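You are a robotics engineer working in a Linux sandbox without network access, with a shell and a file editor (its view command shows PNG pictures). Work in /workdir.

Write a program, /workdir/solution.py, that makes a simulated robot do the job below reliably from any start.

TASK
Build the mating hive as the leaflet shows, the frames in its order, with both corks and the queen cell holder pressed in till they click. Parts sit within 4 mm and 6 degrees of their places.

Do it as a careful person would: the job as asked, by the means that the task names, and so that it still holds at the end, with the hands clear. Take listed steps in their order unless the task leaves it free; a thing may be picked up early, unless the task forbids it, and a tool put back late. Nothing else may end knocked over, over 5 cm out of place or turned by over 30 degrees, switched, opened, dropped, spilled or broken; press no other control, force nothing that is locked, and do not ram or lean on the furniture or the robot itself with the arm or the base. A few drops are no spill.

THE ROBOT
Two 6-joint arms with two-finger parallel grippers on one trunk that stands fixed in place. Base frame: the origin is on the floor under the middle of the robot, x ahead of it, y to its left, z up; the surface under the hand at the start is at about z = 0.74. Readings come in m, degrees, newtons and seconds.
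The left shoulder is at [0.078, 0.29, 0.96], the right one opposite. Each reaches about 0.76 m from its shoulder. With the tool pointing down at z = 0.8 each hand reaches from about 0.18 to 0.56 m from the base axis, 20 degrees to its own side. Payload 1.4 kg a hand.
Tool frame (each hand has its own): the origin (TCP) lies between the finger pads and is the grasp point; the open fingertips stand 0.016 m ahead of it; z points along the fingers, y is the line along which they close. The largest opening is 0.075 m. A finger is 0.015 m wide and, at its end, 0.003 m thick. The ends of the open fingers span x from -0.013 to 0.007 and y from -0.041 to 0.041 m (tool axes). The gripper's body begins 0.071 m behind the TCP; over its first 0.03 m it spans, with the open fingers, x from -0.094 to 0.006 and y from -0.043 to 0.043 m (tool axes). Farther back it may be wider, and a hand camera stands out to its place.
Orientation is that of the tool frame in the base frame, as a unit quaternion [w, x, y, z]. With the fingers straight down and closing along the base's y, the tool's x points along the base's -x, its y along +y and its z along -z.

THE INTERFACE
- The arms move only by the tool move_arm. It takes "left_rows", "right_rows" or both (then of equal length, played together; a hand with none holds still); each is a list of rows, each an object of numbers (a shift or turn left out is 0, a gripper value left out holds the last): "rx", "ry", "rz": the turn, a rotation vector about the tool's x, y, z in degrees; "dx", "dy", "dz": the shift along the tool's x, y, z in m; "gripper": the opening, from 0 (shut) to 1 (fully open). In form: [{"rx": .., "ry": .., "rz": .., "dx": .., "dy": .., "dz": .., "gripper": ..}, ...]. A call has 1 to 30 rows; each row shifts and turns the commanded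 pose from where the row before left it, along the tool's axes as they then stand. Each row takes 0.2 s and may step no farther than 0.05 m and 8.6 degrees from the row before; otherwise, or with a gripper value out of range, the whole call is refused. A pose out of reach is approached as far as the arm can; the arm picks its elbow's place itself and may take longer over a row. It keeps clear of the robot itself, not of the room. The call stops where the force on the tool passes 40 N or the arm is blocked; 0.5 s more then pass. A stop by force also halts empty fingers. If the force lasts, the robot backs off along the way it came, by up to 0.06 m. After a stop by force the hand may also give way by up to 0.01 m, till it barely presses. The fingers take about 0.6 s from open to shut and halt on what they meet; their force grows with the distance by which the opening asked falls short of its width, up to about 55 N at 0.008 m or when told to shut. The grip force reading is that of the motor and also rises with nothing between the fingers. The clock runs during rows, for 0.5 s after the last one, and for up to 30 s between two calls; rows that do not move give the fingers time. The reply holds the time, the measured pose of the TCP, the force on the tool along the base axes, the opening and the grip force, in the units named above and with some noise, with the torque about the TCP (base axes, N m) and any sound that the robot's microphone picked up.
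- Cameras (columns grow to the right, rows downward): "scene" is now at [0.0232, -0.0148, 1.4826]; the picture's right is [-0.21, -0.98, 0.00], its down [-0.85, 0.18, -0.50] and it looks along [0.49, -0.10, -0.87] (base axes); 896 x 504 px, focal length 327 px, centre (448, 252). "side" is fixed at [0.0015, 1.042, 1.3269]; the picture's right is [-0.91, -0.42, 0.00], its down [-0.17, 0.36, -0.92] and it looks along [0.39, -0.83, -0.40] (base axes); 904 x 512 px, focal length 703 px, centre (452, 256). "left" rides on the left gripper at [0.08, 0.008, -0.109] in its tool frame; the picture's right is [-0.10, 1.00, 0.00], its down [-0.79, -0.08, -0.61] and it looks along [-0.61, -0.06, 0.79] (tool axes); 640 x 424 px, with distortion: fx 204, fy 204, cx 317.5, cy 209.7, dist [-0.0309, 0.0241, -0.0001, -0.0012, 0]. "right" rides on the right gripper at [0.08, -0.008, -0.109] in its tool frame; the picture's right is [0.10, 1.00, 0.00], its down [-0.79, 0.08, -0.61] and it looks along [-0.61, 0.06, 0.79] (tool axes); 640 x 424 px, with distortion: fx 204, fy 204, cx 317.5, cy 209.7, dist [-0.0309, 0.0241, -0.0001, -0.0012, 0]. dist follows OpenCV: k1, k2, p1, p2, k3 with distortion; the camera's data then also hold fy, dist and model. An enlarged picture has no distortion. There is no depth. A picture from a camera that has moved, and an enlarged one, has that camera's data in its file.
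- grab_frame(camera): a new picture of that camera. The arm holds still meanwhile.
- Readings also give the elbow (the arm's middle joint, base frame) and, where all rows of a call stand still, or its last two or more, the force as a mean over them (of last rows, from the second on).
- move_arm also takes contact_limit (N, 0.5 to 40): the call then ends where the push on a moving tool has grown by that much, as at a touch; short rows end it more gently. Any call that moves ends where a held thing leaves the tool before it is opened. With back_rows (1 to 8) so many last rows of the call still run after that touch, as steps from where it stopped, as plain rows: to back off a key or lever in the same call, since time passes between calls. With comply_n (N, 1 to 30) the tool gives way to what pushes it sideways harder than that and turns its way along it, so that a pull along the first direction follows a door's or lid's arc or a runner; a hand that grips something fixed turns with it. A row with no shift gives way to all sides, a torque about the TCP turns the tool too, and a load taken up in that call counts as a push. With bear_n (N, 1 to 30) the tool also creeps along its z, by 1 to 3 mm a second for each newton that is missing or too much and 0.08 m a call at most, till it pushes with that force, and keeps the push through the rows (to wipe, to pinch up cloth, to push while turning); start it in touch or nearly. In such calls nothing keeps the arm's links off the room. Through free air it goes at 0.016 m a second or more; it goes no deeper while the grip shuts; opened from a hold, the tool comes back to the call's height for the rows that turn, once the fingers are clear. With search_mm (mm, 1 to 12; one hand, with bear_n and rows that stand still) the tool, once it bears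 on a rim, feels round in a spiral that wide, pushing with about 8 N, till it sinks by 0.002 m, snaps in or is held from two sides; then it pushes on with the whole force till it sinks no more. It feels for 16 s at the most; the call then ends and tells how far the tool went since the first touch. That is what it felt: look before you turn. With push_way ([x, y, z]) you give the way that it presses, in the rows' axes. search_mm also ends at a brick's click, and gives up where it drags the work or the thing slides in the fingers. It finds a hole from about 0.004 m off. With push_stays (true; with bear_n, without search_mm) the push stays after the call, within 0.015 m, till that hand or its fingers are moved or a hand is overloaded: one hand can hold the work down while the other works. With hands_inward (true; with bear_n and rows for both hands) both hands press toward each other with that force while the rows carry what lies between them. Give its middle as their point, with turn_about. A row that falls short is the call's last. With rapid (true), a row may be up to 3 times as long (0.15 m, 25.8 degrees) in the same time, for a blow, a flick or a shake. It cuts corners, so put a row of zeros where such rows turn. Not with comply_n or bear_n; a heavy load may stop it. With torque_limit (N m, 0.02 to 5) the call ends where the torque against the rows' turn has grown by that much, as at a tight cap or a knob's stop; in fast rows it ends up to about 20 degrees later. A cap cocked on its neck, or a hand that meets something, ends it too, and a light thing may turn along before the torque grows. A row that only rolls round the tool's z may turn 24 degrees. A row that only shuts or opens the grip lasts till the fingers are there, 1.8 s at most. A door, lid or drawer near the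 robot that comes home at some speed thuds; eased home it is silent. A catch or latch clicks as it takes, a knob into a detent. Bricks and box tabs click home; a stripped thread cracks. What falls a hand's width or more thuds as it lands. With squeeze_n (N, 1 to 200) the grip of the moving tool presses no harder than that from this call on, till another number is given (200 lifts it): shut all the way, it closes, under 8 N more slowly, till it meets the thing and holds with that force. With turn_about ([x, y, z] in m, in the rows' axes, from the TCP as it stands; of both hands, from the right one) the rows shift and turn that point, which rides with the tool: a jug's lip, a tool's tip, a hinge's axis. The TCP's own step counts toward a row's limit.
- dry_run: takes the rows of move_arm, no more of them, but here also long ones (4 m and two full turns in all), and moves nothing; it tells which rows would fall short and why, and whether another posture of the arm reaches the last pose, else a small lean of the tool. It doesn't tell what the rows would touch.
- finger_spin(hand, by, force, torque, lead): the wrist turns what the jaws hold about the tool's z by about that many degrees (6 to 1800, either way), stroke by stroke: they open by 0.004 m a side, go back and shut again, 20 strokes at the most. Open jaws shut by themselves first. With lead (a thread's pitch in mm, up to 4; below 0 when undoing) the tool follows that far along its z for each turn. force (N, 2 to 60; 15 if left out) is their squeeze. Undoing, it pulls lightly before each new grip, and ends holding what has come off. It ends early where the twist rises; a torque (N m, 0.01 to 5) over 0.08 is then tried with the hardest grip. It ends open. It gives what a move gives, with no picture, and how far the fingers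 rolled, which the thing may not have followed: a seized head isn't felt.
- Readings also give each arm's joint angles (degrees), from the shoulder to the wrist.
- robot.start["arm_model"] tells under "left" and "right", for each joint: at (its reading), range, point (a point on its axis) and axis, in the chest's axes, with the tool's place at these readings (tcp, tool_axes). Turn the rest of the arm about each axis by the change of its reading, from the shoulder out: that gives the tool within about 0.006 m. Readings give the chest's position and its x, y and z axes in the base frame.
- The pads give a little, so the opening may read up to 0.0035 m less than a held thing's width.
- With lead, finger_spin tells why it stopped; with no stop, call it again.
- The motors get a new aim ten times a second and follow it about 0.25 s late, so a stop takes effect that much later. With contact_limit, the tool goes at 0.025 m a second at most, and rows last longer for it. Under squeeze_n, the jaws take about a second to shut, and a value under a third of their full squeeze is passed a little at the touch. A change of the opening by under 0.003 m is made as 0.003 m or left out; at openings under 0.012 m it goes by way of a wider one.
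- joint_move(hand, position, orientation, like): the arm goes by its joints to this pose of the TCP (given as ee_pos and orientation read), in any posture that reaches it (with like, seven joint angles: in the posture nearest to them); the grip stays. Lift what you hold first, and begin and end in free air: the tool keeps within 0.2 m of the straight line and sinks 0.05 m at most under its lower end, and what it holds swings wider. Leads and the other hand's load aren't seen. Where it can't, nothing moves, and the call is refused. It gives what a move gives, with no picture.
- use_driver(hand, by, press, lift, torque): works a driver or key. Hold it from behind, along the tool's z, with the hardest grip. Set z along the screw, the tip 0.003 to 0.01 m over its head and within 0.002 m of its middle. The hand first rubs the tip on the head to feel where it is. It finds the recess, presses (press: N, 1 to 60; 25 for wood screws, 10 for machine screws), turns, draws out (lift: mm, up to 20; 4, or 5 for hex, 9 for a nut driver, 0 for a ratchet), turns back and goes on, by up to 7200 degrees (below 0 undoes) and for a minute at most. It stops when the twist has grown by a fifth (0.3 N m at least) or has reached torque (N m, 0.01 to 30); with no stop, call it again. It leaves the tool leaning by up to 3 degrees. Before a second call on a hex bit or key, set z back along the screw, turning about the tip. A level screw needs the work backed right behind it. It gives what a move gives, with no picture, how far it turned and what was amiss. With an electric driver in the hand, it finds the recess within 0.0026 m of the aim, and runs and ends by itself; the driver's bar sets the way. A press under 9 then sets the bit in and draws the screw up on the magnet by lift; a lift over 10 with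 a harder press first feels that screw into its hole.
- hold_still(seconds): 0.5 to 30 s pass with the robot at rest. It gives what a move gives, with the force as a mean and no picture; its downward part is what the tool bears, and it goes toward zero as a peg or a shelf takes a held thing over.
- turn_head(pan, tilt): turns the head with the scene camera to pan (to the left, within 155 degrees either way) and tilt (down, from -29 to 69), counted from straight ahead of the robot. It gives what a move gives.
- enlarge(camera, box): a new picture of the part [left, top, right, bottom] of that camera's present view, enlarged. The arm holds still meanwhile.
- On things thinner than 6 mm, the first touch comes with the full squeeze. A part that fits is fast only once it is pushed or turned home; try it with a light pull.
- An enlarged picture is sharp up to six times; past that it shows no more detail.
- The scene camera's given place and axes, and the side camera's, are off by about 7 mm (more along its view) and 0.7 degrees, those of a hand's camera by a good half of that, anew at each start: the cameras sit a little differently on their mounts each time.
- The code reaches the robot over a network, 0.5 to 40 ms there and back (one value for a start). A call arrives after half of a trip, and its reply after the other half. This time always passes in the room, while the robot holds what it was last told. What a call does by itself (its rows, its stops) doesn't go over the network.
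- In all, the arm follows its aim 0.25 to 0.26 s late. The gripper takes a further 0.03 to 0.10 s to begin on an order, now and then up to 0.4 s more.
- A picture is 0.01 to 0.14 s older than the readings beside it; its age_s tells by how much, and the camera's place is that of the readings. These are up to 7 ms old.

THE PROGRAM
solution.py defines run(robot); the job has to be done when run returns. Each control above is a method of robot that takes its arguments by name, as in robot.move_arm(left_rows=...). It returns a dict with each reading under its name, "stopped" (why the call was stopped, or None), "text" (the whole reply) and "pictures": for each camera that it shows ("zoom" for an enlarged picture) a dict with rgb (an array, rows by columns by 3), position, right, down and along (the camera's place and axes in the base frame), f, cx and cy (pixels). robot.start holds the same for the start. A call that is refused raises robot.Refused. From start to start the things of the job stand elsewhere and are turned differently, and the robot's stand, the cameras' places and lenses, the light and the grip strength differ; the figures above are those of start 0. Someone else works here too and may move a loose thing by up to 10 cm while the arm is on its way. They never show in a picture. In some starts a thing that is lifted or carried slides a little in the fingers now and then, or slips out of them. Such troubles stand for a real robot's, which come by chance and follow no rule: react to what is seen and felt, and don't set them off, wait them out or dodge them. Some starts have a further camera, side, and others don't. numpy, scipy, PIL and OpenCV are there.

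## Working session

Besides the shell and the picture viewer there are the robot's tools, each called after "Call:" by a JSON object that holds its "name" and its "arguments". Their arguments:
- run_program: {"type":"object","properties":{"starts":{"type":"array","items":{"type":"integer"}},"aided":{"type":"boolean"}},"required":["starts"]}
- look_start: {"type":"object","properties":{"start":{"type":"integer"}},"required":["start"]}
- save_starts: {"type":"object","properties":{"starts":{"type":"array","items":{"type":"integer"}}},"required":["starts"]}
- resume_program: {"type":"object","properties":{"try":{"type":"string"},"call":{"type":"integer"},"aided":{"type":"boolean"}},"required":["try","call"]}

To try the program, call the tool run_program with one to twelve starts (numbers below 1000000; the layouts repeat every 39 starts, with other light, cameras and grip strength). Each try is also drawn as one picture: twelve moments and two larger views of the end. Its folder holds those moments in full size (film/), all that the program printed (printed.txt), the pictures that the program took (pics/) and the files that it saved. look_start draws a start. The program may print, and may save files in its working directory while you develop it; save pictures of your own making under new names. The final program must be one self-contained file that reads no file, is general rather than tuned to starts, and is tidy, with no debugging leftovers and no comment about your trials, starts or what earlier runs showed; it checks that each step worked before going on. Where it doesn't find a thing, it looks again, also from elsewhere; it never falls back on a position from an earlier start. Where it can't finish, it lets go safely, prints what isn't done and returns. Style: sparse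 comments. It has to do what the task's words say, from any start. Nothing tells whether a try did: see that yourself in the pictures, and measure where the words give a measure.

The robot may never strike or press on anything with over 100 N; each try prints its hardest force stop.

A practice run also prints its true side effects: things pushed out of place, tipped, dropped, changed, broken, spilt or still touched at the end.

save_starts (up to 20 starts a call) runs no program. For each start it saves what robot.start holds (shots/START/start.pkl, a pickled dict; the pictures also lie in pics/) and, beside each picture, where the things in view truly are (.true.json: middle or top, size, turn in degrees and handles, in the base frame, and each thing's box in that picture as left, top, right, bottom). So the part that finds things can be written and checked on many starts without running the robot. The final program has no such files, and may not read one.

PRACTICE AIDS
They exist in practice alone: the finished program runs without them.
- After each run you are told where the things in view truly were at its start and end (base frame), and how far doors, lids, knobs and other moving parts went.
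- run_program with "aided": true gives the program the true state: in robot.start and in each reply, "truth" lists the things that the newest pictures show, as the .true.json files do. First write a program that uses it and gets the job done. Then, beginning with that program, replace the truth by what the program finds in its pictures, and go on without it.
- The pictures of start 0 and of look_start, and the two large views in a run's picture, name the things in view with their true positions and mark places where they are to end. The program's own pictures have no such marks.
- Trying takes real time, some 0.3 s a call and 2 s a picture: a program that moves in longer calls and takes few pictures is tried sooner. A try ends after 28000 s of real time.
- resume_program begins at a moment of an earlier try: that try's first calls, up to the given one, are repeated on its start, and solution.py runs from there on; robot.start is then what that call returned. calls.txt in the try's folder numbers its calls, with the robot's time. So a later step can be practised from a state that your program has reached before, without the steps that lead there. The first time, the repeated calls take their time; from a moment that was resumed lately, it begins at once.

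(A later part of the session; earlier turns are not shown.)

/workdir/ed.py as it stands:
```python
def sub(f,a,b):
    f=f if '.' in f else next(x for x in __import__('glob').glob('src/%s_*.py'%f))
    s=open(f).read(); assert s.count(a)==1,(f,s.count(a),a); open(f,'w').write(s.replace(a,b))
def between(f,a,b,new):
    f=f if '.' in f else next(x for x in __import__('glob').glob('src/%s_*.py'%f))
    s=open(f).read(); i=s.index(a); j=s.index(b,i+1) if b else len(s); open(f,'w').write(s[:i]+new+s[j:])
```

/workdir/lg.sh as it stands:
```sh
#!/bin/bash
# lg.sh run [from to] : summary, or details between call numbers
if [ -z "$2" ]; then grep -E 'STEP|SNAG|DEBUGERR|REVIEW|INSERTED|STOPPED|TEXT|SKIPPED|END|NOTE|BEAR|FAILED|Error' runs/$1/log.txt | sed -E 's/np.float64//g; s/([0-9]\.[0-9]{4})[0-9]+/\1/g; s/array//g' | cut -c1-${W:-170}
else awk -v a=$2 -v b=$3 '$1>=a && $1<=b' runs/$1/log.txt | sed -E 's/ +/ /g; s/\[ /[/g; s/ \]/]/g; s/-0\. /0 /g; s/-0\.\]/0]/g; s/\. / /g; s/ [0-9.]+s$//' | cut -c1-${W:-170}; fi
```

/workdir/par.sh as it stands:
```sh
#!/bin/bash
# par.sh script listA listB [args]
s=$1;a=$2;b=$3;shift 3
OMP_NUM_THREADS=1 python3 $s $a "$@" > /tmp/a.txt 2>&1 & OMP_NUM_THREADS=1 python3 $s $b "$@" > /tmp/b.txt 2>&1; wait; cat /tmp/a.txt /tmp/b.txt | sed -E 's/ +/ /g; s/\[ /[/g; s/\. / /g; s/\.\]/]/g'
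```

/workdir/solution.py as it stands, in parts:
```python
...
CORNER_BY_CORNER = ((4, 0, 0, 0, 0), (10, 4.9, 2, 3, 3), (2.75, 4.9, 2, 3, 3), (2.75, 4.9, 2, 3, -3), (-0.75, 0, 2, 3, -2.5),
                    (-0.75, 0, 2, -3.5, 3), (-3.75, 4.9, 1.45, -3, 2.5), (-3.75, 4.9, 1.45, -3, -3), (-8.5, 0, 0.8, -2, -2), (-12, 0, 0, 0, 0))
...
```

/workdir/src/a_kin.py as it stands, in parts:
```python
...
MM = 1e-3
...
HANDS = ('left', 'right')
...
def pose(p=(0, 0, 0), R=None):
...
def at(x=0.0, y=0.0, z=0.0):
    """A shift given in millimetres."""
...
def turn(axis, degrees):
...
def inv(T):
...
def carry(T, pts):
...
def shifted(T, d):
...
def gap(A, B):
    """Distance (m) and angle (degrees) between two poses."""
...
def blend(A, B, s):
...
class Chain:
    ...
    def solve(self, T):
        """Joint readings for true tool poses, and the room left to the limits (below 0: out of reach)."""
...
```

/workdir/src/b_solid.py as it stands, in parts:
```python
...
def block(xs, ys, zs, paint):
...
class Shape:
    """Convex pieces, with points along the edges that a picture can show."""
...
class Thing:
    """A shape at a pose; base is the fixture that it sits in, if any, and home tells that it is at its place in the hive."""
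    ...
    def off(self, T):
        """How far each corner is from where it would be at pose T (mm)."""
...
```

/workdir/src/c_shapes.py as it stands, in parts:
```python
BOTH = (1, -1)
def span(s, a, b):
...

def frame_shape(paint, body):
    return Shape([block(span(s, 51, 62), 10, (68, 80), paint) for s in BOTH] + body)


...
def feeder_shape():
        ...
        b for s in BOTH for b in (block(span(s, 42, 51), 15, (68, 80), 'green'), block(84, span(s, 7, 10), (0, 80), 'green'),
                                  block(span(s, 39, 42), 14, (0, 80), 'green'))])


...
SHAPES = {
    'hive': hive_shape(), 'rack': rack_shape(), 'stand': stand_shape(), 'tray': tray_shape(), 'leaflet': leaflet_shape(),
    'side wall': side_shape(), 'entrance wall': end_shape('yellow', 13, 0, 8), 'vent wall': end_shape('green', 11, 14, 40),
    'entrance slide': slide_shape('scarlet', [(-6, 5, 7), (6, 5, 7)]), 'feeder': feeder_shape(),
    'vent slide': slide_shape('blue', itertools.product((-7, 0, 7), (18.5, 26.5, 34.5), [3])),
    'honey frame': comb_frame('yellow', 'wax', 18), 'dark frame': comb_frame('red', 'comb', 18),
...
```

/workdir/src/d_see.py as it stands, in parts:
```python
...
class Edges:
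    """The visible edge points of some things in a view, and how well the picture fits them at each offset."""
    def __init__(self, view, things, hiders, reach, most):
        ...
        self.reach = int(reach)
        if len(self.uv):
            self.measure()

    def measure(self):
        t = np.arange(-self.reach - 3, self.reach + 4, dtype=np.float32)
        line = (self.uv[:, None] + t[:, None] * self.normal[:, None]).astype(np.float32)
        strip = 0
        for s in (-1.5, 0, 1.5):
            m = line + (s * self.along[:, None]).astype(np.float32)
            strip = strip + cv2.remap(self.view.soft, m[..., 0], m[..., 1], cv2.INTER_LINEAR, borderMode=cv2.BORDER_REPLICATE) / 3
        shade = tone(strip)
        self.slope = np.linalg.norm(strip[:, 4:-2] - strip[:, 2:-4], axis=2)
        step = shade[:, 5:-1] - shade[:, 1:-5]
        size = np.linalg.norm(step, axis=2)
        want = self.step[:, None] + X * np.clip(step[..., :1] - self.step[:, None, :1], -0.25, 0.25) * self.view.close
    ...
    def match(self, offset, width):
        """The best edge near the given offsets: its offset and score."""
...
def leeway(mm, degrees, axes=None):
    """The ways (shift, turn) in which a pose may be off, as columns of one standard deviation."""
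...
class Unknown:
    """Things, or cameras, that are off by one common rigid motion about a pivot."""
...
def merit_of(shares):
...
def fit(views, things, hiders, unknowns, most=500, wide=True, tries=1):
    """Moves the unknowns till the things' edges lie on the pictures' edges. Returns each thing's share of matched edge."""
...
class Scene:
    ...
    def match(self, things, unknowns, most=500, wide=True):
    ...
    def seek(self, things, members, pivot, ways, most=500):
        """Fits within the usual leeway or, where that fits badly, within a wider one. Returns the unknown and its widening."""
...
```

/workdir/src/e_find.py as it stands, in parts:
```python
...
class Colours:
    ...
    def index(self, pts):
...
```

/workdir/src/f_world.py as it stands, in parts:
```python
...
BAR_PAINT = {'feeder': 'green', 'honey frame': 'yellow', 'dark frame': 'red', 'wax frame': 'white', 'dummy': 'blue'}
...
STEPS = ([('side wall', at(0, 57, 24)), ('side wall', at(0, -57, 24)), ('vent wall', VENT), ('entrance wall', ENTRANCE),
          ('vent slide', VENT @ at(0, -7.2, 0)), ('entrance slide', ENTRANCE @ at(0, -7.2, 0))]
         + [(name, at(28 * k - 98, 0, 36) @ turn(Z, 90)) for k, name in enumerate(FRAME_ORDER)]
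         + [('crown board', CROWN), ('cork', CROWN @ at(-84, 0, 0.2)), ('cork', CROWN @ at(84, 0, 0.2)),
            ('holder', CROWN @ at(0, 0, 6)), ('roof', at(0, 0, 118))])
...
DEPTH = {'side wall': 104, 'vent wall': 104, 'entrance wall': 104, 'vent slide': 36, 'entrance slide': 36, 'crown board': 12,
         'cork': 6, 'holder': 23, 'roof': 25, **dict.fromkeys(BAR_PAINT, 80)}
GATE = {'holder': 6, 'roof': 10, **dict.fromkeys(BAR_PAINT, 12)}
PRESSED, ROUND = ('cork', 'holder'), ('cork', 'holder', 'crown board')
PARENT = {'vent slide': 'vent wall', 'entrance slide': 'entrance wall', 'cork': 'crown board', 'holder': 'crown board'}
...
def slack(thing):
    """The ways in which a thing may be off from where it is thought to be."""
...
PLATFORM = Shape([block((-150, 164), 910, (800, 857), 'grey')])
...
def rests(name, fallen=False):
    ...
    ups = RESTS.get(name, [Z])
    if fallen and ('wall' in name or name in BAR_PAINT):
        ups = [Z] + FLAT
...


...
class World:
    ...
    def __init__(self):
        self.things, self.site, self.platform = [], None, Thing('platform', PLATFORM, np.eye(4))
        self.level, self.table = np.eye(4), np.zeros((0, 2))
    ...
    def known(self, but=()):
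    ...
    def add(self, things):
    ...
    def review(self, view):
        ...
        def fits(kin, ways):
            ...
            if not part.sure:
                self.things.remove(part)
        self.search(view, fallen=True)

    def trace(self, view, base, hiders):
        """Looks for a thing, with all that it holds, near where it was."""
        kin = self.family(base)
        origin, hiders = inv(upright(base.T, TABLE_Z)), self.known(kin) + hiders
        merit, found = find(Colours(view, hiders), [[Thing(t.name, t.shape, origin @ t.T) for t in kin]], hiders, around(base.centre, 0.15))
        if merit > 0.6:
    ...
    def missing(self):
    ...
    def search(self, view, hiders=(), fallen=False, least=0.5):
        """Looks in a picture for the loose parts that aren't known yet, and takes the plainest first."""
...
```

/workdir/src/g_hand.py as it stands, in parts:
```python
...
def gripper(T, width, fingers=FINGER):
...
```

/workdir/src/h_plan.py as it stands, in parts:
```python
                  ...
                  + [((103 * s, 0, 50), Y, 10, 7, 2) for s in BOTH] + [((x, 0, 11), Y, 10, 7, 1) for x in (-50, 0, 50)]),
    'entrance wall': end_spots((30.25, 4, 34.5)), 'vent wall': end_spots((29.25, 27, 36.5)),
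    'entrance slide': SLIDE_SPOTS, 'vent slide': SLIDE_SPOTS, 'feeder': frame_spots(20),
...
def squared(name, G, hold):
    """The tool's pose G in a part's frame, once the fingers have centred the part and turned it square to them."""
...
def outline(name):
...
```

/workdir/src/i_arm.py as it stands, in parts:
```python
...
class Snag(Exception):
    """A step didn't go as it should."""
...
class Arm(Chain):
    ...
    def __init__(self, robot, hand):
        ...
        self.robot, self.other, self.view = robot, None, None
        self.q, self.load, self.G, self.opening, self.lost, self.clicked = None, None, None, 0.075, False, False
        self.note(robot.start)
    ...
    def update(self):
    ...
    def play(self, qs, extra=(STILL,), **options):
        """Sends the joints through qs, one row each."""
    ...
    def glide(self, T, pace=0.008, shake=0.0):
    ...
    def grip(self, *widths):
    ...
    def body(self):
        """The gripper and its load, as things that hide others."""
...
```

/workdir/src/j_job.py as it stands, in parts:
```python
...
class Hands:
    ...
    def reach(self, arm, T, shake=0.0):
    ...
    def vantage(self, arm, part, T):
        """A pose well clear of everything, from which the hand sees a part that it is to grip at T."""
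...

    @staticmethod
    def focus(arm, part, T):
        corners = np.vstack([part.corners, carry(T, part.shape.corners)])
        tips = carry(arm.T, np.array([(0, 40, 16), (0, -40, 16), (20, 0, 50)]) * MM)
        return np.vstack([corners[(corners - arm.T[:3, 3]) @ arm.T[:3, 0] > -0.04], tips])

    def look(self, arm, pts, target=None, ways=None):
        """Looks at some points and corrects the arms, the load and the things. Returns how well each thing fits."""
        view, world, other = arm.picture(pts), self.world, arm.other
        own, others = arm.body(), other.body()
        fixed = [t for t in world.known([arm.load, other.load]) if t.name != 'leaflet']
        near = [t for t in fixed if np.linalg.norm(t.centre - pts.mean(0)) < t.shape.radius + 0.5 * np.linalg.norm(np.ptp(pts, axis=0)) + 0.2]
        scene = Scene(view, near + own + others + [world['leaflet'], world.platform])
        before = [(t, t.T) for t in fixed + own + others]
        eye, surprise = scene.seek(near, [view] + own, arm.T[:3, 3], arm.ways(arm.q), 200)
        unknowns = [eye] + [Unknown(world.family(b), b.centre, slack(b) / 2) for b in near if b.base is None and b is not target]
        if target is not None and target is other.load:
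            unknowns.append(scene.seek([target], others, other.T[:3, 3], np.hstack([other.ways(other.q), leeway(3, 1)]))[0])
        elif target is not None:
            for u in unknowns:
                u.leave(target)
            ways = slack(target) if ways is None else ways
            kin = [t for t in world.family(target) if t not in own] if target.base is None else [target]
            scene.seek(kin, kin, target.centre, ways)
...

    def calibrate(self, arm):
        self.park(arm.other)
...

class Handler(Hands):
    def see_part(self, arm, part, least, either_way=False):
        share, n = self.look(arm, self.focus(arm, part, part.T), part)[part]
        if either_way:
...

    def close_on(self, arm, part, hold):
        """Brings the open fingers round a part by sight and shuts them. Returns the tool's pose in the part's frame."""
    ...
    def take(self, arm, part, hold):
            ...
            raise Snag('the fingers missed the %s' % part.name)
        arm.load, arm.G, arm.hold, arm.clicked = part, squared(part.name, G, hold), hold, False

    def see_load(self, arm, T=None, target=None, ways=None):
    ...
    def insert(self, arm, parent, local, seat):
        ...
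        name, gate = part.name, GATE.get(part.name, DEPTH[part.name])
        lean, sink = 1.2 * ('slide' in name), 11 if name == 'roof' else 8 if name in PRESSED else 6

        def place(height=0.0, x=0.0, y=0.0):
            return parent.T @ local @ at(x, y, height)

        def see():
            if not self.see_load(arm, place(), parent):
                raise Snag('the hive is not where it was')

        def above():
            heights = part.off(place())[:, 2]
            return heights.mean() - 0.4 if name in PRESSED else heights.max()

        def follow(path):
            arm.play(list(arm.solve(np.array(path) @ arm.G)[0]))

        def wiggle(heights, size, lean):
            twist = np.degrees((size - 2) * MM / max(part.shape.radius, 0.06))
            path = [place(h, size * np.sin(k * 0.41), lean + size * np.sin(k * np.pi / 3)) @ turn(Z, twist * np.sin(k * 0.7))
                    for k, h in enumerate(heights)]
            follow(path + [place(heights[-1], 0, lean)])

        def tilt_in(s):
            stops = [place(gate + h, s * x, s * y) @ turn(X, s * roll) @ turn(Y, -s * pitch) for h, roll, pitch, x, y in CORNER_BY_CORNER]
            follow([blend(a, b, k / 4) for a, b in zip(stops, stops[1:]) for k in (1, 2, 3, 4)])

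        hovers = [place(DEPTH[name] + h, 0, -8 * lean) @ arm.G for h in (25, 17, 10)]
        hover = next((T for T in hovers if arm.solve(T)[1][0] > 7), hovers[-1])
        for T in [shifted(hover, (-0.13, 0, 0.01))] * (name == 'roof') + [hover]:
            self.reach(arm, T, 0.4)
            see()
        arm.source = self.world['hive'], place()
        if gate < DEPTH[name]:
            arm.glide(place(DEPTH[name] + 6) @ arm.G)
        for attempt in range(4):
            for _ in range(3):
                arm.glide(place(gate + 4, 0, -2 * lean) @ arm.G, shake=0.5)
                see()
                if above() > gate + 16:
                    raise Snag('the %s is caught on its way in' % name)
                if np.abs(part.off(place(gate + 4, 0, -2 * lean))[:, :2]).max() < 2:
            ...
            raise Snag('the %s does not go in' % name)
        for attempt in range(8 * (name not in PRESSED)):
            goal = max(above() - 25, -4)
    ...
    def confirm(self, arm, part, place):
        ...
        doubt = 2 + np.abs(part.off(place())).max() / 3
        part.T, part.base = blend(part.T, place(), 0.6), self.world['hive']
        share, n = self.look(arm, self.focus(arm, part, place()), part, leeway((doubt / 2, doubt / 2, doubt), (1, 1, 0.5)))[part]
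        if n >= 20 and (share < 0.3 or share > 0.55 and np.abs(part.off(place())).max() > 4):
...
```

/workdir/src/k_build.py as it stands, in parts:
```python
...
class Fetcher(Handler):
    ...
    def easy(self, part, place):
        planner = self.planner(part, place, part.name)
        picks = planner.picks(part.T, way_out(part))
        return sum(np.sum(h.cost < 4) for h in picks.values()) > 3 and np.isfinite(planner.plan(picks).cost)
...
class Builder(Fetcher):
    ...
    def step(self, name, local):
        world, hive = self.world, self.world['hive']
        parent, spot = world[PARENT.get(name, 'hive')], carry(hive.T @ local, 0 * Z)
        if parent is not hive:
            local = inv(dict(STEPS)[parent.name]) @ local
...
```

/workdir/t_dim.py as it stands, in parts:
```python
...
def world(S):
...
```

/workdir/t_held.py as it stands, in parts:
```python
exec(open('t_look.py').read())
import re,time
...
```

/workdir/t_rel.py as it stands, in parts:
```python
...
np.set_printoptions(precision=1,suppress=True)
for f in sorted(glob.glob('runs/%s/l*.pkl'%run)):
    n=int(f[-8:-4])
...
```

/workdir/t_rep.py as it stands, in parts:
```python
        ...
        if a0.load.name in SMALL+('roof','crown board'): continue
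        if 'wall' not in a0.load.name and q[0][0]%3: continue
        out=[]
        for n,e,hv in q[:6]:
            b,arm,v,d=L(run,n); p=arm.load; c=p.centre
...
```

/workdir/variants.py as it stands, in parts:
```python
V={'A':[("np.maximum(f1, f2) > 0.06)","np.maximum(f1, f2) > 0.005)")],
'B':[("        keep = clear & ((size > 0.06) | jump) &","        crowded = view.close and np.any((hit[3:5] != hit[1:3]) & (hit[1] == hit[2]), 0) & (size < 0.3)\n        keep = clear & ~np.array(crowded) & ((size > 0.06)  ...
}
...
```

```bash
cd /workdir; cat > e9.py <<'E'
from ed import *
sub('d',"np.maximum(f1, f2) > 0.06)","np.maximum(f1, f2) > 0.005)")
sub('d',"        keep = clear & ((size > 0.06) | jump) &","""        if view.close:
            clear &= ~np.any(hit[3:5] != hit[1:3], 0) | (hit[1] != hit[2]) | (size > 0.3)
        keep = clear & ((size > 0.06) | jump) &""")
sub('d',"""        if len(self.uv):
            self.measure()

""","""        if len(self.uv):
            self.measure()
            if view.close:
                self.trust *= self.balance() * np.array([0.4 if t.base in things else 1 for t in things])[self.who]

    def balance(self):
        \"\"\"Weights that give a thing's edges the same say in each direction, however few run that way.\"\"\"
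        way = (np.arctan2(*self.normal.T) / np.pi * 12 + 12.5).astype(int) % 12
        count = np.zeros((self.who.max() + 1, 12))
        np.add.at(count, (self.who, way), self.trust / np.bincount(self.who, self.trust)[self.who])
        weight = 1 / ndimage.convolve1d(count, [0.6, 1, 0.6], mode='wrap').clip(0.1)
        return weight[self.who, way] / np.sum(weight * count, 1)[self.who]

""")
between('j',"    @staticmethod\n    def find_load","    def calibrate",'''    @staticmethod
    def find_load(arm, scene, tool):
        """Finds how the load sits in the fingers, and searches more widely if it seems to have slid or swung."""
        part = arm.load
        G = squared(part.name, arm.G, arm.hold)

        def fitted(slip):
            part.T = tool @ slip @ inv(G)
            ways = leeway((1.5, 0.4, 1.5), (0.7, 3, 0.7), tool) if part.name in PRESSED else leeway((3, 0.4, 3), (0.7, 4, 0.7), tool)
            ways = np.hstack([ways, leeway(0, (0, 0, 3 * (part.name in ROUND)), part.T)])
            shares = scene.match([part], [scene.seek([part], [part], tool[:3, 3], ways, 700)[0]], 700, False)
            return merit_of(shares), part.T, shares

        best = fitted(np.eye(4))
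        if part.name not in PRESSED and (best[0] < 0.45 or gap(inv(best[1]) @ tool, G)[0] > 2.5 * MM):
            slips = [at(x * s, 0, z * s) for x, z in ((5, 0), (0, 5)) for s in BOTH]
            slips += [at(0, 0, 8) @ turn(Y, a * s) @ at(0, 0, -8) for a in (15, 30, 45, 60) for s in BOTH if best[0] < 0.45]
            rival = max(map(fitted, slips), key=lambda r: r[0])
            best = rival if rival[0] > max(best[0] + 0.02, 0.55) else best
        part.T, arm.G = best[1], inv(best[1]) @ tool
        return best[2]

''')
E
python3 e9.py; echo "V={}" > variants.py; sed -i "s/for n,e,hv in q\[:6\]/for n,e,hv in q[:5]/; s/if 'wall' not in a0.load.name and q\[0\]\[0\]%3: continue/if 'wall' not in a0.load.name and q[0][0]%3 and q[0][0] not in (457,370): continue/" t_rep.py; time ./par.sh t_rep.py 0,1,5,7,8,9 10,11,12,13,14,18 new; python3 t_repsum.py new; python3 - <<'E'
import pickle,glob,numpy as np
np.set_printoptions(precision=2,suppress=True)
res={}
for f in glob.glob('/tmp/rep_new_*.pkl'): res.update(pickle.load(open(f,'rb')))
for k in res:
    if k[1] in (457,370,172): print(k,res[k].tolist().__repr__()[:0],res[k].ravel())
E
```

```text
new      | side n102 rms x1.63 y0.74 z0.68 sh0.81 | vent n77 rms x1.31 y1.65 z0.88 sh0.83 | fram n81 rms x1.10 y0.67 z1.06 sh0.81
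     [('11', 172, 'side', -7), ('8', 457, 'feed', -16)]
('8', 457, 'feeder')  [  0.87   0.94   0.63   0.7  -16.23  -1.12  -8.66   0.21 -15.45  -0.39
 -11.87   0.24 -12.23  -0.44 -11.43   0.28]
('11', 172, 'side wall')  [-6.92  0.99  1.82  0.72 -6.47  0.94  1.74  0.72 -6.41 -0.02  1.77  0.72
 -5.85  1.    1.89  0.72]
('14', 370, 'feeder')  [-2.75 -1.17  2.51  0.71 -2.73 -0.78  2.54  0.64 -1.69 -0.53  0.81  0.75
 -1.4   0.25  2.17  0.71]
real	0m34.561s
user	1m2.125s
sys	0m0.880s
```

```bash
cd /workdir; cat > t_tmp.py <<'E'
exec(open('t_held.py').read())
ims=[]
for run,n0,n,grid in (('016_start11',172,175,[(x,z,a) for x in range(-9,10,3) for z in range(-9,10,3) for a in (0,)]),('016_start8',457,463,[(x,z,a) for x in (-8,0,8) for z in (-8,0,8) for a in range(-60,61,8)])):
    q=next(q for q in seqs(run) if q[0][0]==n0); print([e[0] for e in q])
    n=next(e[0] for e in q if e[0]>=n); e0=next(e[1] for e in q if e[0]==n)
    b0,a0,_,_=L(run,n0,False); G0=a0.G
    b,arm,v,d=L(run,n); part=arm.load; tool=arm.T; c=part.centre
    hid=b.world.known([part])+gripper(arm.T,arm.width); out=[]
    for x,z,a in grid:
        part.T=tool@at(x,0,z+8)@turn(Y,a)@at(0,0,-8)@inv(G0)
        ways=leeway((1.5,0.4,1.5),(0.7,2,0.7),tool)
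        fit([v],[part],hid,[Unknown([part],tool[:3,3],ways)],400)
        sh=fit([v],[part],hid,[Unknown([part],tool[:3,3],ways)],700,False)
        out.append((sh[part],d6(G0,inv(part.T)@tool),e0+(part.centre-c)*1e3,part.T))
    out.sort(key=lambda o:-o[0][0])
    for o in out[:5]+sorted(out,key=lambda o:np.linalg.norm(o[2]))[:3]: print('%.2f/%d'%o[0],o[1],o[2])
    part.T=min(out,key=lambda o:np.linalg.norm(o[2]))[3]
    e=Edges(v,[part],hid,4,1500); f,s=e.match(np.zeros(len(e.uv)),2)
    big=cv2.resize(v.rgb[:,120:520],None,fx=1.8,fy=1.8,interpolation=cv2.INTER_CUBIC)
    for (u,w),ok in zip(e.uv,(np.abs(f)<1.6)&(s>0.15)): cv2.circle(big,(int((u+.5-120)*1.8),int((w+.5)*1.8)),1,(0,100,255) if ok else (255,0,255),-1)
    ims.append(big)
Image.fromarray(np.hstack(ims)).save('/tmp/m.jpg',quality=90)
E
python3 t_tmp.py
```

```text
[172, 175, 176, 178, 180, 182, 184, 186, 188, 190, 192, 195, 197, 200, 202, 204, 206, 208, 210, 212, 214, 217, 219, 221, 224, 226, 228, 230, 232, 234, 236, 238]
0.73/450 [-6.5 -0.6 -0.4 -0.2 -1.   0.1] [1.  6.9 1.9]
0.72/448 [-6.4 -0.6 -0.4 -0.1 -1.   0. ] [1.  6.7 1.8]
0.71/449 [-6.6 -0.7 -0.2 -0.2 -1.1  0.1] [1. 7. 2.]
0.70/450 [-7.1 -0.7  0.3 -0.2 -0.9  0.2] [1.  7.6 2.2]
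0.70/450 [-7.1 -0.7  0.3 -0.2 -0.9  0.1] [1.  7.6 2.2]
0.66/447 [-3.6 -0.8 -5.3 -0.2  0.4  0.2] [ 1.1  0.7 -1.1]
0.66/447 [-3.6 -0.8 -5.3 -0.2  0.4  0.2] [ 1.1  0.7 -1.1]
0.66/447 [-3.6 -0.8 -5.4 -0.2  0.4  0.2] [ 1.1  0.7 -1.1]
[457, 460, 464, 466, 468, 469, 470, 473]
0.58/384 [-2.4  0.2  7.2  0.4 34.8  0. ] [-2.2 -1.1  3.4]
0.57/457 [-3.1  0.1  6.   0.6 35.1  0. ] [-1.6 -0.9  2.2]
0.53/404 [-3.2  0.1  5.   0.2 32.1  0.1] [-2.5 -1.1  0.5]
0.48/423 [-5.  -0.1 -1.4  0.4 26.4  0.3] [-3.  -0.6 -6.9]
0.47/354 [-5.3 -0.1 -3.4  0.2 22.8  0.4] [-4.5 -0.7 -9.6]
0.23/392 [-7.9  0.2  8.   0.2 43.4 -0.6] [-1.7 -1.1  1.9]
0.53/404 [-3.2  0.1  5.   0.2 32.1  0.1] [-2.5 -1.1  0.5]
0.57/457 [-3.1  0.1  6.   0.6 35.1  0. ] [-1.6 -0.9  2.2]
```

View /tmp/m.jpg

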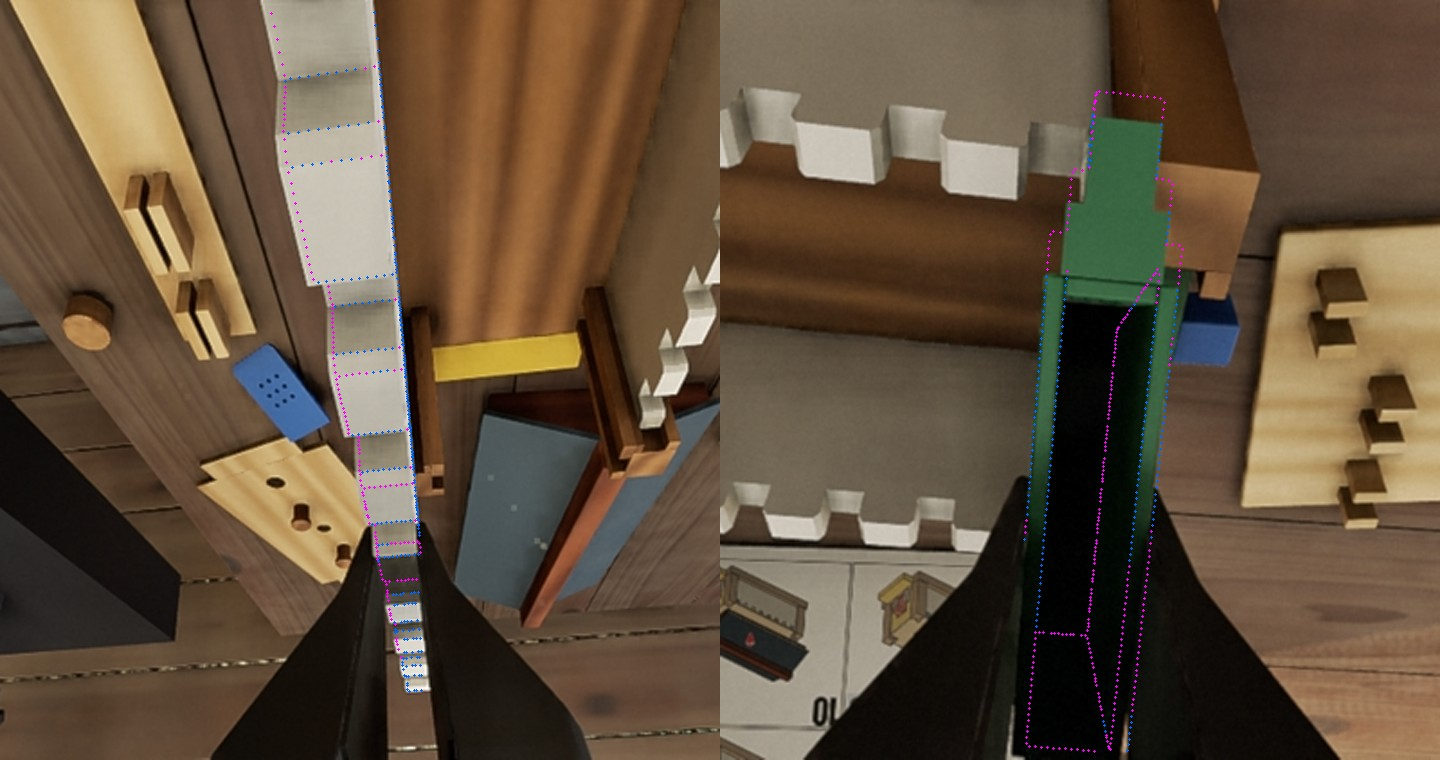

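```bash
cd /workdir; python3 - <<'E'
from ed import *
sub('j',"max(best[0] + 0.02, 0.55)","max(best[0] + 0.02, 0.5)")
sub('c',"""def frame_shape(paint, body):
    return Shape([block(span(s, 51, 62), 10, (68, 80), paint) for s in BOTH] + body)""","""def frame_shape(paint, body, holes=()):
    return Shape([block(span(s, 51, 62), 10, (68, 80), paint) for s in BOTH] + body, holes)""")
sub('c',"""block(span(s, 39, 42), 14, (0, 80), 'green'))])""","""block(span(s, 39, 42), 14, (0, 80), 'green'))], [block(78, 14, (3, 80.05), 'hole')])""")
E
sed -n '/^class Shape/,/^class Thing/p' src/b_solid.py | head -30; cat > t_tmp.py <<'E'
exec(open('t_look.py').read())
for s in sys.argv[1].split(','):
    run='016_start'+s; out=[]; last=None
    for f in sorted(glob.glob('runs/%s/l*.pkl'%run))[:170]:
        d=pickle.load(open(f,'rb')); st=pickle.loads(d['st']); k=d['args'][2]; ld=st['arms'][HANDS.index(d['args'][0])]['load']
        ks=[i for i in (k,ld) if i is not None and st['things'][i]['name'] in ('vent wall','entrance wall')]
        if not ks: continue
        b,arm,v,d=getlook(f,True); part=b.world.things[ks[0]]
        hid=b.world.known([part])+arm.body()+arm.other.body()[:3]; hid=[t for t in hid if t is not part]
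        sc=[]
        for T in (part.T,part.T@turn(Z,180)):
            t=Thing(part.name,part.shape,T); sh,n=fit([v],[t],hid,[Unknown([t],t.centre,leeway(0.5,0.3))],wide=False)[t]; sc.append((sh-0.5)*n)
        tag=part.name[0]+('h' if ks[0]==ld else 'f' if part.base is None else part.base.name[0].upper())
        out.append((' '+tag+f[-8:-4].lstrip('0')+':' if tag!=last else ',')+'%.0f'%(sc[0]-sc[1])); last=tag
    print(s,''.join(out)[:420],flush=True)
E
./par.sh t_tmp.py 0,5,7,9 10,13,14,11
```

```text
class Shape:
    """Convex pieces, with points along the edges that a picture can show."""

    def __init__(self, solids, marks=()):
        self.solids = list(solids) + list(marks)
        self.hard = list(solids)
        self.corners = np.vstack([s.corners for s in self.solids])
        self.first = np.cumsum([0] + [len(s.corners) for s in self.solids])
        ends, share, facts = [], [], []
        for s, first in zip(self.solids, self.first):
            for a, b, n1, n2, smooth in s.edges:
                n = int(np.linalg.norm(s.corners[a] - s.corners[b]) / MM + 0.7)
                for k in range(n):
                    ends.append((first + a, first + b))
                    share.append((k + 0.5) / n)
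                    facts.append((*n1, *n2, smooth))
        ends, share, facts = np.array(ends), np.array(share)[:, None], np.array(facts)
        a, b = self.corners[ends[:, 0]], self.corners[ends[:, 1]]
        pts, n1, n2 = a + share * (b - a), facts[:, :3], facts[:, 3:6]
        buried = np.zeros((3, len(pts)), bool)
        for k, d in enumerate((n1 + n2, n1 - n2, n2 - n1)):
            for s in self.solids:
                buried[k] |= s.depth(pts + 0.1 * MM * d) < -1e-7
        keep = ~buried[0] & (np.abs(np.sum(n1 * n2, 1)) > 0.1) | ~buried.all(0)
        self.ends, self.share = ends[keep], share[keep]
        self.pts, self.n1, self.n2, self.smooth = pts[keep], n1[keep], n2[keep], facts[keep, 6] > 0
        self.dirs = ((b - a) / np.linalg.norm(b - a, axis=1)[:, None])[keep]
        self.rank = (np.arange(len(self.pts)) * 0.6180339887) % 1
        self.low, self.high = self.corners.min(0), self.corners.max(0)
        self.centre = (self.low + self.high) / 2
0 vS130:49,40,34,35,36,42,52,26,30,31,33,39,26,42 vh187:57,44 vf196:32,41,52,29,24,32,-61,-63,-64,-41,-51 vh238:-60,-24,-37,-41,-34,-47,-41,-46 vH262:1 eS266:50,40,59 eh273:12,13 ef283:60,32,46,47,50,49 eh301:51,27,20,36 eH316:20 vH352:-42,-44,-42,-35,-43,-45,-43,-43,-46,-41,-42,-44,-41
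5 vS119:34,16,30 vh126:40,37,38,37 vH142:-0 eS149:43,32,42,34,40 eh160:53,51 ef169:56,61,55,54,69,68 eh186:59,54,56,69 eH202:29 vH234:34,29,31,36 eH298:93,108,128
7 vS370:59,32,48 vh377:58,40,31,43 vH392:7 eS395:62,47,33 eh402:46,64 ef411:36,84,80,72 eh425:62,47,61,65,62,70 eH445:34 vH476:36,30,26 eH522:3,5,7
9 vS146:43,37,36,22 vh155:30,-36 vf163:61,56,50,58,70,59 vh181:55,50,64,47,50 vH199:-2 eS205:43,13,24,22,23 eh216:46,20 ef225:41,61,60,70 eh238:35,36,34,30 eH253:2 vH283:37,24,27 eH352:99,97,95,93,96,89,93,91
10 vS219:60,65,50,67 vh228:49,53 vf237:64,69,47,54 vh251:50,66,81,83,85,69,76,72,100 vH277:-2 eS283:61,59,61,46 eh292:51,75 ef301:72,53,66,42,52,50 eh318:67,29,21,33 eH334:0 vH369:31,32,34 eH435:99,101,97
13 vS113:35,28,20,23,22 vh124:32,39,42,42,48 vH142:-3 eS149:73,75,62,69 eh158:52,64 ef167:88,42,44,38,39 eh182:49,30,39,30,38 eH200:26 vH234:38,28,32 eH282:127,118,108
14 vS127:58,50,48 vh134:56,72 vf142:49,115,55,53 vh157:62,72,70,79 vH172:17 eS178:67,46,14 eh185:38,64 ef194:80,40,61,52 eh207:50,31,23,29 eH222:22 vH252:31,28,34 eH320:117,131,119
11 vS279:34,48,36 vh286:38,34,28,26,30,28 vH305:16 eS308:43,43,30 eh315:55,49 ef324:73,63,57,64 eh338:56,65,67,67 eH354:34 vH385:2,-1,7 eH430:110,114,103
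```

```bash
cd /workdir; cat > e10.py <<'E'
from ed import *
between('j',"    def see_part(self","    def close_on",'''    def see_part(self, arm, part, least, first=False):
        """Corrects a part's pose by sight. Boards are seen edge-on from close by, so only the first look tells how they are turned."""
        ways = slack(part)
        if not first and ('wall' in part.name or part.name in BAR_PAINT):
            ways = ways[:, ~ways[3:].any(0)]
        share, n = self.look(arm, self.focus(arm, part, part.T), part, ways)[part]
        if first and part.name in TWINS and part.base is None and part is not arm.other.load:
            twin = Thing(part.name, part.shape, part.T @ TWINS[part.name])
            hiders = self.world.known([part]) + arm.body()
            other, m = fit([arm.view], [twin], hiders, [Unknown([twin], twin.centre, ways)], tries=2)[twin]
            if (other - 0.5) * m > (share - 0.5) * n + 10 * part.T[2, 2] and abs(part.T[2, 2]) > 0.95:
                part.T, share, n = twin.T, other, m
        if share < least and n >= 20 or not part.sure and share < 0.55:
            part.sure = part is arm.other.load
            raise Snag('the %s is not where it was' % part.name)
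        part.sure = True

    def sight(self, arm, part, hold):
        """Brings the open hand near a part and looks. Tells whether the part lies as it was thought to."""
        before, arm.opening, self.attempt = part.T, hold.opening, (arm, part.name, hold.G)
        arm.grip(hold.opening)
        self.reach(arm, self.vantage(arm, part, part.T @ hold.A))
        self.see_part(arm, part, 0.45, True)
        shift, angle = gap(before @ hold.G, part.T @ hold.G)
        return shift < 6 * MM and angle < 6

''')
sub('j',"""

class Handler(Hands):""","""
# The other way round in which a part looks much the same from afar.
TWINS = {'cork': at(0, 0, 20.8) @ turn(X, 180), 'vent wall': turn(Z, 180), 'entrance wall': turn(Z, 180)}


class Handler(Hands):""")
between('j',"        lean, sink = 1.2","        for attempt in range(8 * (name not in PRESSED))",'''        lean, sink = 1.2 * ('slide' in name), 11 if name == 'roof' else 8 if name in PRESSED else 6
        board, bias = 'wall' in name or name in BAR_PAINT, 0.0

        def place(height=0.0, x=0.0, y=0.0):
            return parent.T @ local @ at(x + bias, y, height)

        def see():
            if not self.see_load(arm, place(), parent):
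                raise Snag('the hive is not where it was')

        def above():
            heights = part.off(place())[:, 2]
            return heights.mean() - 0.4 if name in PRESSED else heights.max()

        def follow(path):
            arm.play(list(arm.solve(np.array(path) @ arm.G)[0]))

        def wiggle(heights, size, lean):
            twist = np.degrees((size - 2) * MM / max(part.shape.radius, 0.06))
            path = [place(h, size * np.sin(k * 0.41), lean + size * np.sin(k * np.pi / 3)) @ turn(Z, twist * np.sin(k * 0.7))
                    for k, h in enumerate(heights)]
            follow(path + [place(heights[-1], 0, lean)])

        def tilt_in(s):
            stops = [place(gate + h, s * x, s * y) @ turn(X, s * roll) @ turn(Y, -s * pitch) for h, roll, pitch, x, y in CORNER_BY_CORNER]
            follow([blend(a, b, k / 4) for a, b in zip(stops, stops[1:]) for k in (1, 2, 3, 4)])

        # The feeder is thick and goes down next to the posts, so it keeps away from them at first.
        clear = 4 * np.sign(inv(local)[1, 3]) if name == 'feeder' else 0
        hovers = [place(DEPTH[name] + h, 0, clear - 8 * lean) @ arm.G for h in (25, 17, 10)]
        hover = next((T for T in hovers if arm.solve(T)[1][0] > 7), hovers[-1])
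        for T in [shifted(hover, (-0.13, 0, 0.01))] * (name == 'roof') + [hover]:
            self.reach(arm, T, 0.4)
            see()
        arm.source = self.world['hive'], place()
        if gate < DEPTH[name]:
            arm.glide(place(DEPTH[name] + 6, 0, clear) @ arm.G)
        if clear:
            arm.glide(place(gate + 16, 0, clear) @ arm.G)
        for attempt in range(6 if board else 4):
            for _ in range(3):
                arm.glide(place(gate + 4, 0, -2 * lean) @ arm.G, shake=0.5)
                see()
                if above() > gate + 16:
                    raise Snag('the %s is caught on its way in' % name)
                if np.abs(part.off(place(gate + 4, 0, -2 * lean))[:, :2]).max() < 2:
                    break
            if name == 'crown board' and attempt % 2 == 0:
                tilt_in((1 - attempt) * -np.sign(arm.G[0, 3]))
            else:
                wiggle(np.maximum(gate + 3 - np.arange(22 + 6 * min(attempt, 2)), gate - sink), 2.0 + 0.9 * min(attempt, 3), lean)
            see()
            if above() < gate - 2 or arm.clicked and name in PRESSED:
                break

            # A board that has landed on one end is too far out on that side.
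            drop = -(inv(place()) @ part.T)[2, 0] * 2 * part.shape.high[0] / MM
            if board and abs(drop) > 1.5:
                bias = np.clip(bias + np.sign(drop) * (3 if attempt < 3 else 2), -8, 8)
        else:
            raise Snag('the %s does not go in' % name)
''')
sub('f',"**dict.fromkeys(BAR_PAINT, 80)}","**dict.fromkeys(BAR_PAINT, 80), 'feeder': 92}")
sub('j',"""leeway((doubt / 2, doubt / 2, doubt), (1, 1, 0.5)))[part]""","""leeway((side, side, doubt), (1, 1, 0.5)))[part]""")
sub('j',"""        part.T, part.base = blend(part.T, place(), 0.6), self.world['hive']
""","""        side = 0.7 if 'wall' in part.name or part.name in BAR_PAINT else doubt / 2
        part.T, part.base = pose(blend(part.T, place(), 0.6)[:3, 3] * Z + place()[:3, 3] * (X + Y), blend(part.T, place(), 0.6)), self.world['hive']
""")
E
python3 e10.py; python3 t_rel.py 2>&1 | head -5; cat t_rel.py | head -30; grep -n "def off" -A5 src/b_solid.py
```

```text
Traceback (most recent call last):
  File "/workdir/t_rel.py", line 3, in <module>
    run,k,a,b=sys.argv[1],*map(int,sys.argv[2:5])
              ~~~~~~~~^^^
IndexError: list index out of range
"""t_rel.py run step from to: load's pose relative to its place after each look"""
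exec(open('dev2.py').read())
run,k,a,b=sys.argv[1],*map(int,sys.argv[2:5])
np.set_printoptions(precision=1,suppress=True)
for f in sorted(glob.glob('runs/%s/l*.pkl'%run)):
    n=int(f[-8:-4])
    if a<=n<=b:
        st=pickle.loads(pickle.load(open(f,'rb'))['after']); th=st['things']; h=[t for t in th if t['name']=='hive'][0]['T']
        arm=[x for x in st['arms'] if x['load'] is not None]
        name,local=STEPS[k]
        ts=[th[arm[0]['load']]] if arm else [t for t in th if t['name']==name]
        D=min((inv(h@P)@t['T'] for P in alike(name,local) for t in ts),key=lambda D:np.linalg.norm(rotvec(D))+10*np.linalg.norm(D[:3,3]))
        print(n,'held' if arm else 'free',D[:3,3]*1e3,np.degrees(rotvec(D)),'hive',h[:3,3]*1e3,round(yaw_of(h),2))
123:    def off(self, T):
124-        """How far each corner is from where it would be at pose T (mm)."""
125-        return (self.corners - carry(T, self.shape.corners)) / MM
```

```bash
cd /workdir; cat > e11.py <<'E'
from ed import *
sub('f',"PRESSED, ROUND =","BOARDS = ('side wall', 'vent wall', 'entrance wall', *BAR_PAINT)\nPRESSED, ROUND =")
sub('f',"if fallen and ('wall' in name or name in BAR_PAINT):","if fallen and name in BOARDS:")
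sub('j',"if not first and ('wall' in part.name or part.name in BAR_PAINT):","if not first and part.name in BOARDS:")
sub('j',"        board, bias = 'wall' in name or name in BAR_PAINT, 0.0\n","")
sub('j',"at(x + bias, y, height)","at(x + arm.bias, y, height)")
sub('j',"range(6 if board else 4)","range(6 if name in BOARDS else 4)")
sub('j',"""            if board and abs(drop) > 1.5:
                bias = np.clip(bias + np.sign""","""            if name in BOARDS and abs(drop) > 1.5:
                arm.bias = np.clip(arm.bias + np.sign""")
sub('j',"arm.load, arm.G, arm.hold, arm.clicked = part, squared(part.name, G, hold), hold, False","arm.load, arm.G, arm.hold, arm.clicked, arm.bias = part, squared(part.name, G, hold), hold, False, 0.0")
sub('i',"self.lost, self.clicked = None, None, None, 0.075, False, False","self.lost, self.clicked, self.bias = None, None, None, 0.075, False, False, 0.0")
between('j',"        side = 0.7 if","        share, n = self.look(arm, self.focus(arm, part, place())","""        side, trust = (0.7, 0.85) if part.name in BOARDS else (doubt / 2, 0.6)
        part.T, part.base = blend(part.T, place(), trust), self.world['hive']
""")
sub('f',"self.things, self.site, self.platform = [], None, Thing('platform', PLATFORM, np.eye(4))","self.things, self.site, self.due, self.platform = [], None, STEPS[0], Thing('platform', PLATFORM, np.eye(4))")
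sub('f',"""                self.things.remove(part)
        self.search(view, fallen=True)
""","""                self.things.remove(part)
        part = Thing(self.due[0], SHAPES[self.due[0]], self['hive'].T @ self.due[1])
        part.sure = False
        if part.name in self.missing() and fits([part], leeway((1, 1, 2), 1, part.T)):
            part.base, part.sure = self['hive'], True
            self.things.append(part)
        self.search(view, fallen=True)
""")
sub('k',"""        world, hive = self.world, self.world['hive']
        parent, spot""","""        world, hive = self.world, self.world['hive']
        world.due = name, local
        parent, spot""")
sub('k',"""        planner = self.planner(part, place, part.name)
        picks =""","""        x, y, z = carry(inv(self.world['hive'].T) @ part.T, outline(part.name)).T / MM
        if np.any((np.abs(x) < 152) & (np.abs(y) < 68) & (z > 20)):
            return False
        planner = self.planner(part, place, part.name)
        picks =""")
E
python3 e11.py; for f in runs/01[0-6]_*/log.txt; do awk -v f=$f '/STEP/{st=$4" "$5} /grip/{g=$1} /left the tool|not in the hand/&&/SNAG/{print substr(f,6,11), $1, "grip@"g, st, substr($0,index($0,"[")) }' $f; done | cut -c1-150
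```

```text
015_start1/ 642 grip@639 dark frame ['insert', 'reach', 'go', 'follow', 'play']
015_start1/ 788 grip@785 crown board ['insert', 'reach', 'go', 'follow', 'play']
015_start1/ 950 grip@949 holder real ['recover', 'withdraw', 'back_off', 'glide', 'play']
015_start1/ 1124 grip@1120 roof real ['advance', 'park', 'go', 'follow', 'play']
015_start16 639 grip@636 dummy real ['insert', 'reach', 'go', 'follow', 'play']
015_start18 407 grip@404 honey frame ['insert', 'reach', 'go', 'follow', 'play']
015_start18 537 grip@536 dark frame ['step', 'advance', 'pick', 'glide', 'play']
016_start10 136 grip@135 side wall ['step', 'advance', 'pick', 'glide', 'play']
016_start10 906 grip@905 roof real ['step', 'advance', 'pick', 'glide', 'play']
016_start11 576 grip@575 honey frame ['step', 'advance', 'pick', 'glide', 'play']
016_start18 145 grip@144 side wall ['step', 'advance', 'pick', 'glide', 'play']
```

```bash
cd /workdir; for x in "015_start1 642" "015_start1 788" "015_start1 1124" "015_start16 639" "015_start18 407" "015_start18 537" "016_start10 906"; do set -- $x; echo "== $x"; W=170 ./lg.sh $1 | awk -v a=$2 '$1>=a && n<7 {print; n++; if($2=="STEP"||$2=="INSERTED") exit}' | grep -v STOPPED | sed -E 's/ +/ /g' | cut -c1-150; done
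```

```text
== 015_start1 642
 642 TEXT heard: thud
 642 SNAG stopped in row 10 (right hand): the held thing left the tool; the commanded pose is now the measured one ['insert', 'reach', 'go', 'follow',
 653 NOTE search [] missing []
 653 REVIEW missing [] [('dark frame', ([ 332.5, -183.9, 780.8]))]
 653 NOTE scan ['dark frame']
 655 NOTE search [('dark frame', ([ 333.4, -184.5, 780.4]), ([0., 0., 1.]), np.True_)] missing []
== 015_start1 788
 788 SNAG stopped in row 10 (right hand): the held thing left the tool; the commanded pose is now the measured one ['insert', 'reach', 'go', 'follow',
 799 NOTE search [('crown board', ([ 286.2, -561.8, 754.4]), ([-0., -0., 1.]), np.True_), ('holder', ([187. , 243.1, 759.7]), ([-0., -0., -1.]), np.Fa
 799 REVIEW missing [] [('crown board', ([ 286.2, -561.8, 754.4])), ('holder', ([187. , 243.1, 759.7]))]
 823 INSERTED 
== 015_start1 1124
1124 SNAG stopped in row 6 (left hand): the held thing left the tool; the commanded pose is now the measured one ['advance', 'park', 'go', 'follow', '
1135 NOTE search [] missing ['holder']
1135 REVIEW missing ['holder'] []
1162 INSERTED 
== 015_start16 639
 639 TEXT heard: thud
 639 SNAG stopped in row 13 (right hand): the held thing left the tool; the commanded pose is now the measured one ['insert', 'reach', 'go', 'follow',
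 650 NOTE search [] missing []
 650 REVIEW missing [] [('roof', ([ 557. , -493. , 775.7])), ('dummy', ([269.3, -31.4, 782.1]))]
 650 NOTE scan ['dummy']
 654 NOTE search [('dummy', ([278.8, -34.9, 781.3]), ([-0., 0., 1.]), np.True_)] missing []
== 015_start18 407
 407 SNAG stopped in row 12 (right hand): the held thing left the tool; the commanded pose is now the measured one ['insert', 'reach', 'go', 'follow',
 418 NOTE search [('honey frame', ([361.6, 46.3, 780.6]), ([-0., 0., 1.]), np.True_)] missing []
 418 REVIEW missing [] [('tray', ([ 278.3, -154.3, 754.9])), ('honey frame', ([361.6, 46.3, 780.6]))]
 447 INSERTED 
== 015_start18 537
 537 SNAG stopped in row 4 (right hand): the held thing left the tool; the commanded pose is now the measured one ['step', 'advance', 'pick', 'glide',
 549 NOTE search [] missing []
 549 REVIEW missing [] []
 549 NOTE scan ['dark frame']
 553 NOTE search [('dark frame', ([424.3, 50. , 780.6]), ([0., 0., 1.]), np.True_)] missing []
 582 INSERTED 
== 016_start10 906
 906 SNAG stopped in row 5 (right hand): the held thing left the tool; the commanded pose is now the measured one ['step', 'advance', 'pick', 'glide',
 911 FAILED Traceback (most recent call last):
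 if time.time() - T00 > CAP: raise TimeoutError
TimeoutError
 911 END real 4505s [('hive', ([ 535.2, -207.8, 804.6])), ('roof', ([ 528.2, -577.1, 776.4]))]
```

```bash
cd /workdir; W=140 ./lg.sh 016_start14 | awk '$1>=370' | sed -E 's/ +/ /g' | cut -c1-140 | head -60; grep -o "^ *[0-9]* look . \|T:[a-z]*\[[^]]*\]" runs/016_start14/log.txt | paste -s | sed -E 's/[[:space:]]+/ /g' | grep -o "[0-9]* look . T:[^]]*]" | awk 'NR%12==0 && $1>300' | paste -s | cut -c1-1200
```

```text
 376 SNAG the feeder is caught on its way in ['<module>', 'run', 'step', 'advance', 'insert']
 380 SNAG the feeder has slid in the fingers ['step', 'advance', 'insert', 'see', 'see_load']
 381 NOTE set_down right 
 390 NOTE scan ['feeder']
 392 NOTE search [] missing ['feeder']
 396 NOTE search [] missing ['feeder']
 401 NOTE search [] missing ['feeder']
 403 NOTE search [] missing ['feeder']
 408 NOTE search [] missing ['feeder']
 410 NOTE search [] missing ['feeder']
 415 NOTE search [] missing ['feeder']
 419 NOTE search [] missing ['feeder']
 421 NOTE search [] missing ['feeder']
 427 NOTE search [] missing ['feeder']
 427 SNAG the feeder is not to be seen ['_run_module_as_main', '_run_code', '<module>', 'run', 'step']
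 439 NOTE search [('holder', ([ 247.9, -171.3, 751. ]), ([ 1. , -0. , 0.1]), np.True_)] missing ['feeder']
 439 REVIEW missing ['feeder'] [('holder', ([ 247.9, -171.3, 751. ]))]
 439 NOTE scan ['feeder']
 443 NOTE search [] missing ['feeder']
 445 NOTE search [] missing ['feeder']
 447 NOTE search [] missing ['feeder']
 450 NOTE search [] missing ['feeder']
 455 NOTE search [] missing ['feeder']
 461 NOTE search [] missing ['feeder']
 465 NOTE search [] missing ['feeder']
 468 NOTE search [] missing ['feeder']
 473 NOTE search [] missing ['feeder']
 476 NOTE search [] missing ['feeder']
 476 SNAG the feeder is not to be seen ['_run_module_as_main', '_run_code', '<module>', 'run', 'step']
 488 NOTE search [] missing ['feeder']
 488 REVIEW missing ['feeder'] []
 488 NOTE scan ['feeder']
 491 NOTE search [] missing ['feeder']
 496 NOTE search [] missing ['feeder']
 498 NOTE search [] missing ['feeder']
 500 NOTE search [] missing ['feeder']
 502 NOTE search [] missing ['feeder']
 505 NOTE search [] missing ['feeder']
 508 NOTE search [] missing ['feeder']
 512 NOTE search [] missing ['feeder']
 514 NOTE search [] missing ['feeder']
 519 NOTE search [] missing ['feeder']
 519 SNAG the feeder is not to be seen ['_run_module_as_main', '_run_code', '<module>', 'run', 'step']
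 531 NOTE search [] missing ['feeder']
 531 REVIEW missing ['feeder'] []
 531 NOTE scan ['feeder']
 535 NOTE search [] missing ['feeder']
 538 NOTE search [] missing ['feeder']
 542 NOTE search [] missing ['feeder']
 545 NOTE search [] missing ['feeder']
 551 NOTE search [] missing ['feeder']
 553 NOTE search [('feeder', ([ 487.6, -443.8, 750.9]), ([-0.1, -1. , -0. ]), np.True_)] missing []
 553 NOTE shove feeder [ 487.6 -443.8 750.9]
 553 NOTE slide push 16.2037 right [-82.2 -44.4 0. 0. 0. -6.1]
 556 SNAG the feeder is not where it was ['advance', 'free', 'shove', 'sight', 'see_part']
 567 NOTE search [] missing ['feeder']
 567 REVIEW missing ['feeder'] []
 567 NOTE scan ['feeder']
 570 NOTE search [] missing ['feeder']
 573 NOTE search [] missing ['feeder']
322 look r T:entr[-14. -15. 0.]	365 look r T:feed[-12. -12. 1.]	641 look r T:hone[-12. -14. 0.]	684 look r T:hone[-13. -16. 2.]	728 look r T:hone[-13. -15. 1.]	775 look r T:dark[-15. -14. 4.]	805 look r T:dark[-11. -14. 0.]
```

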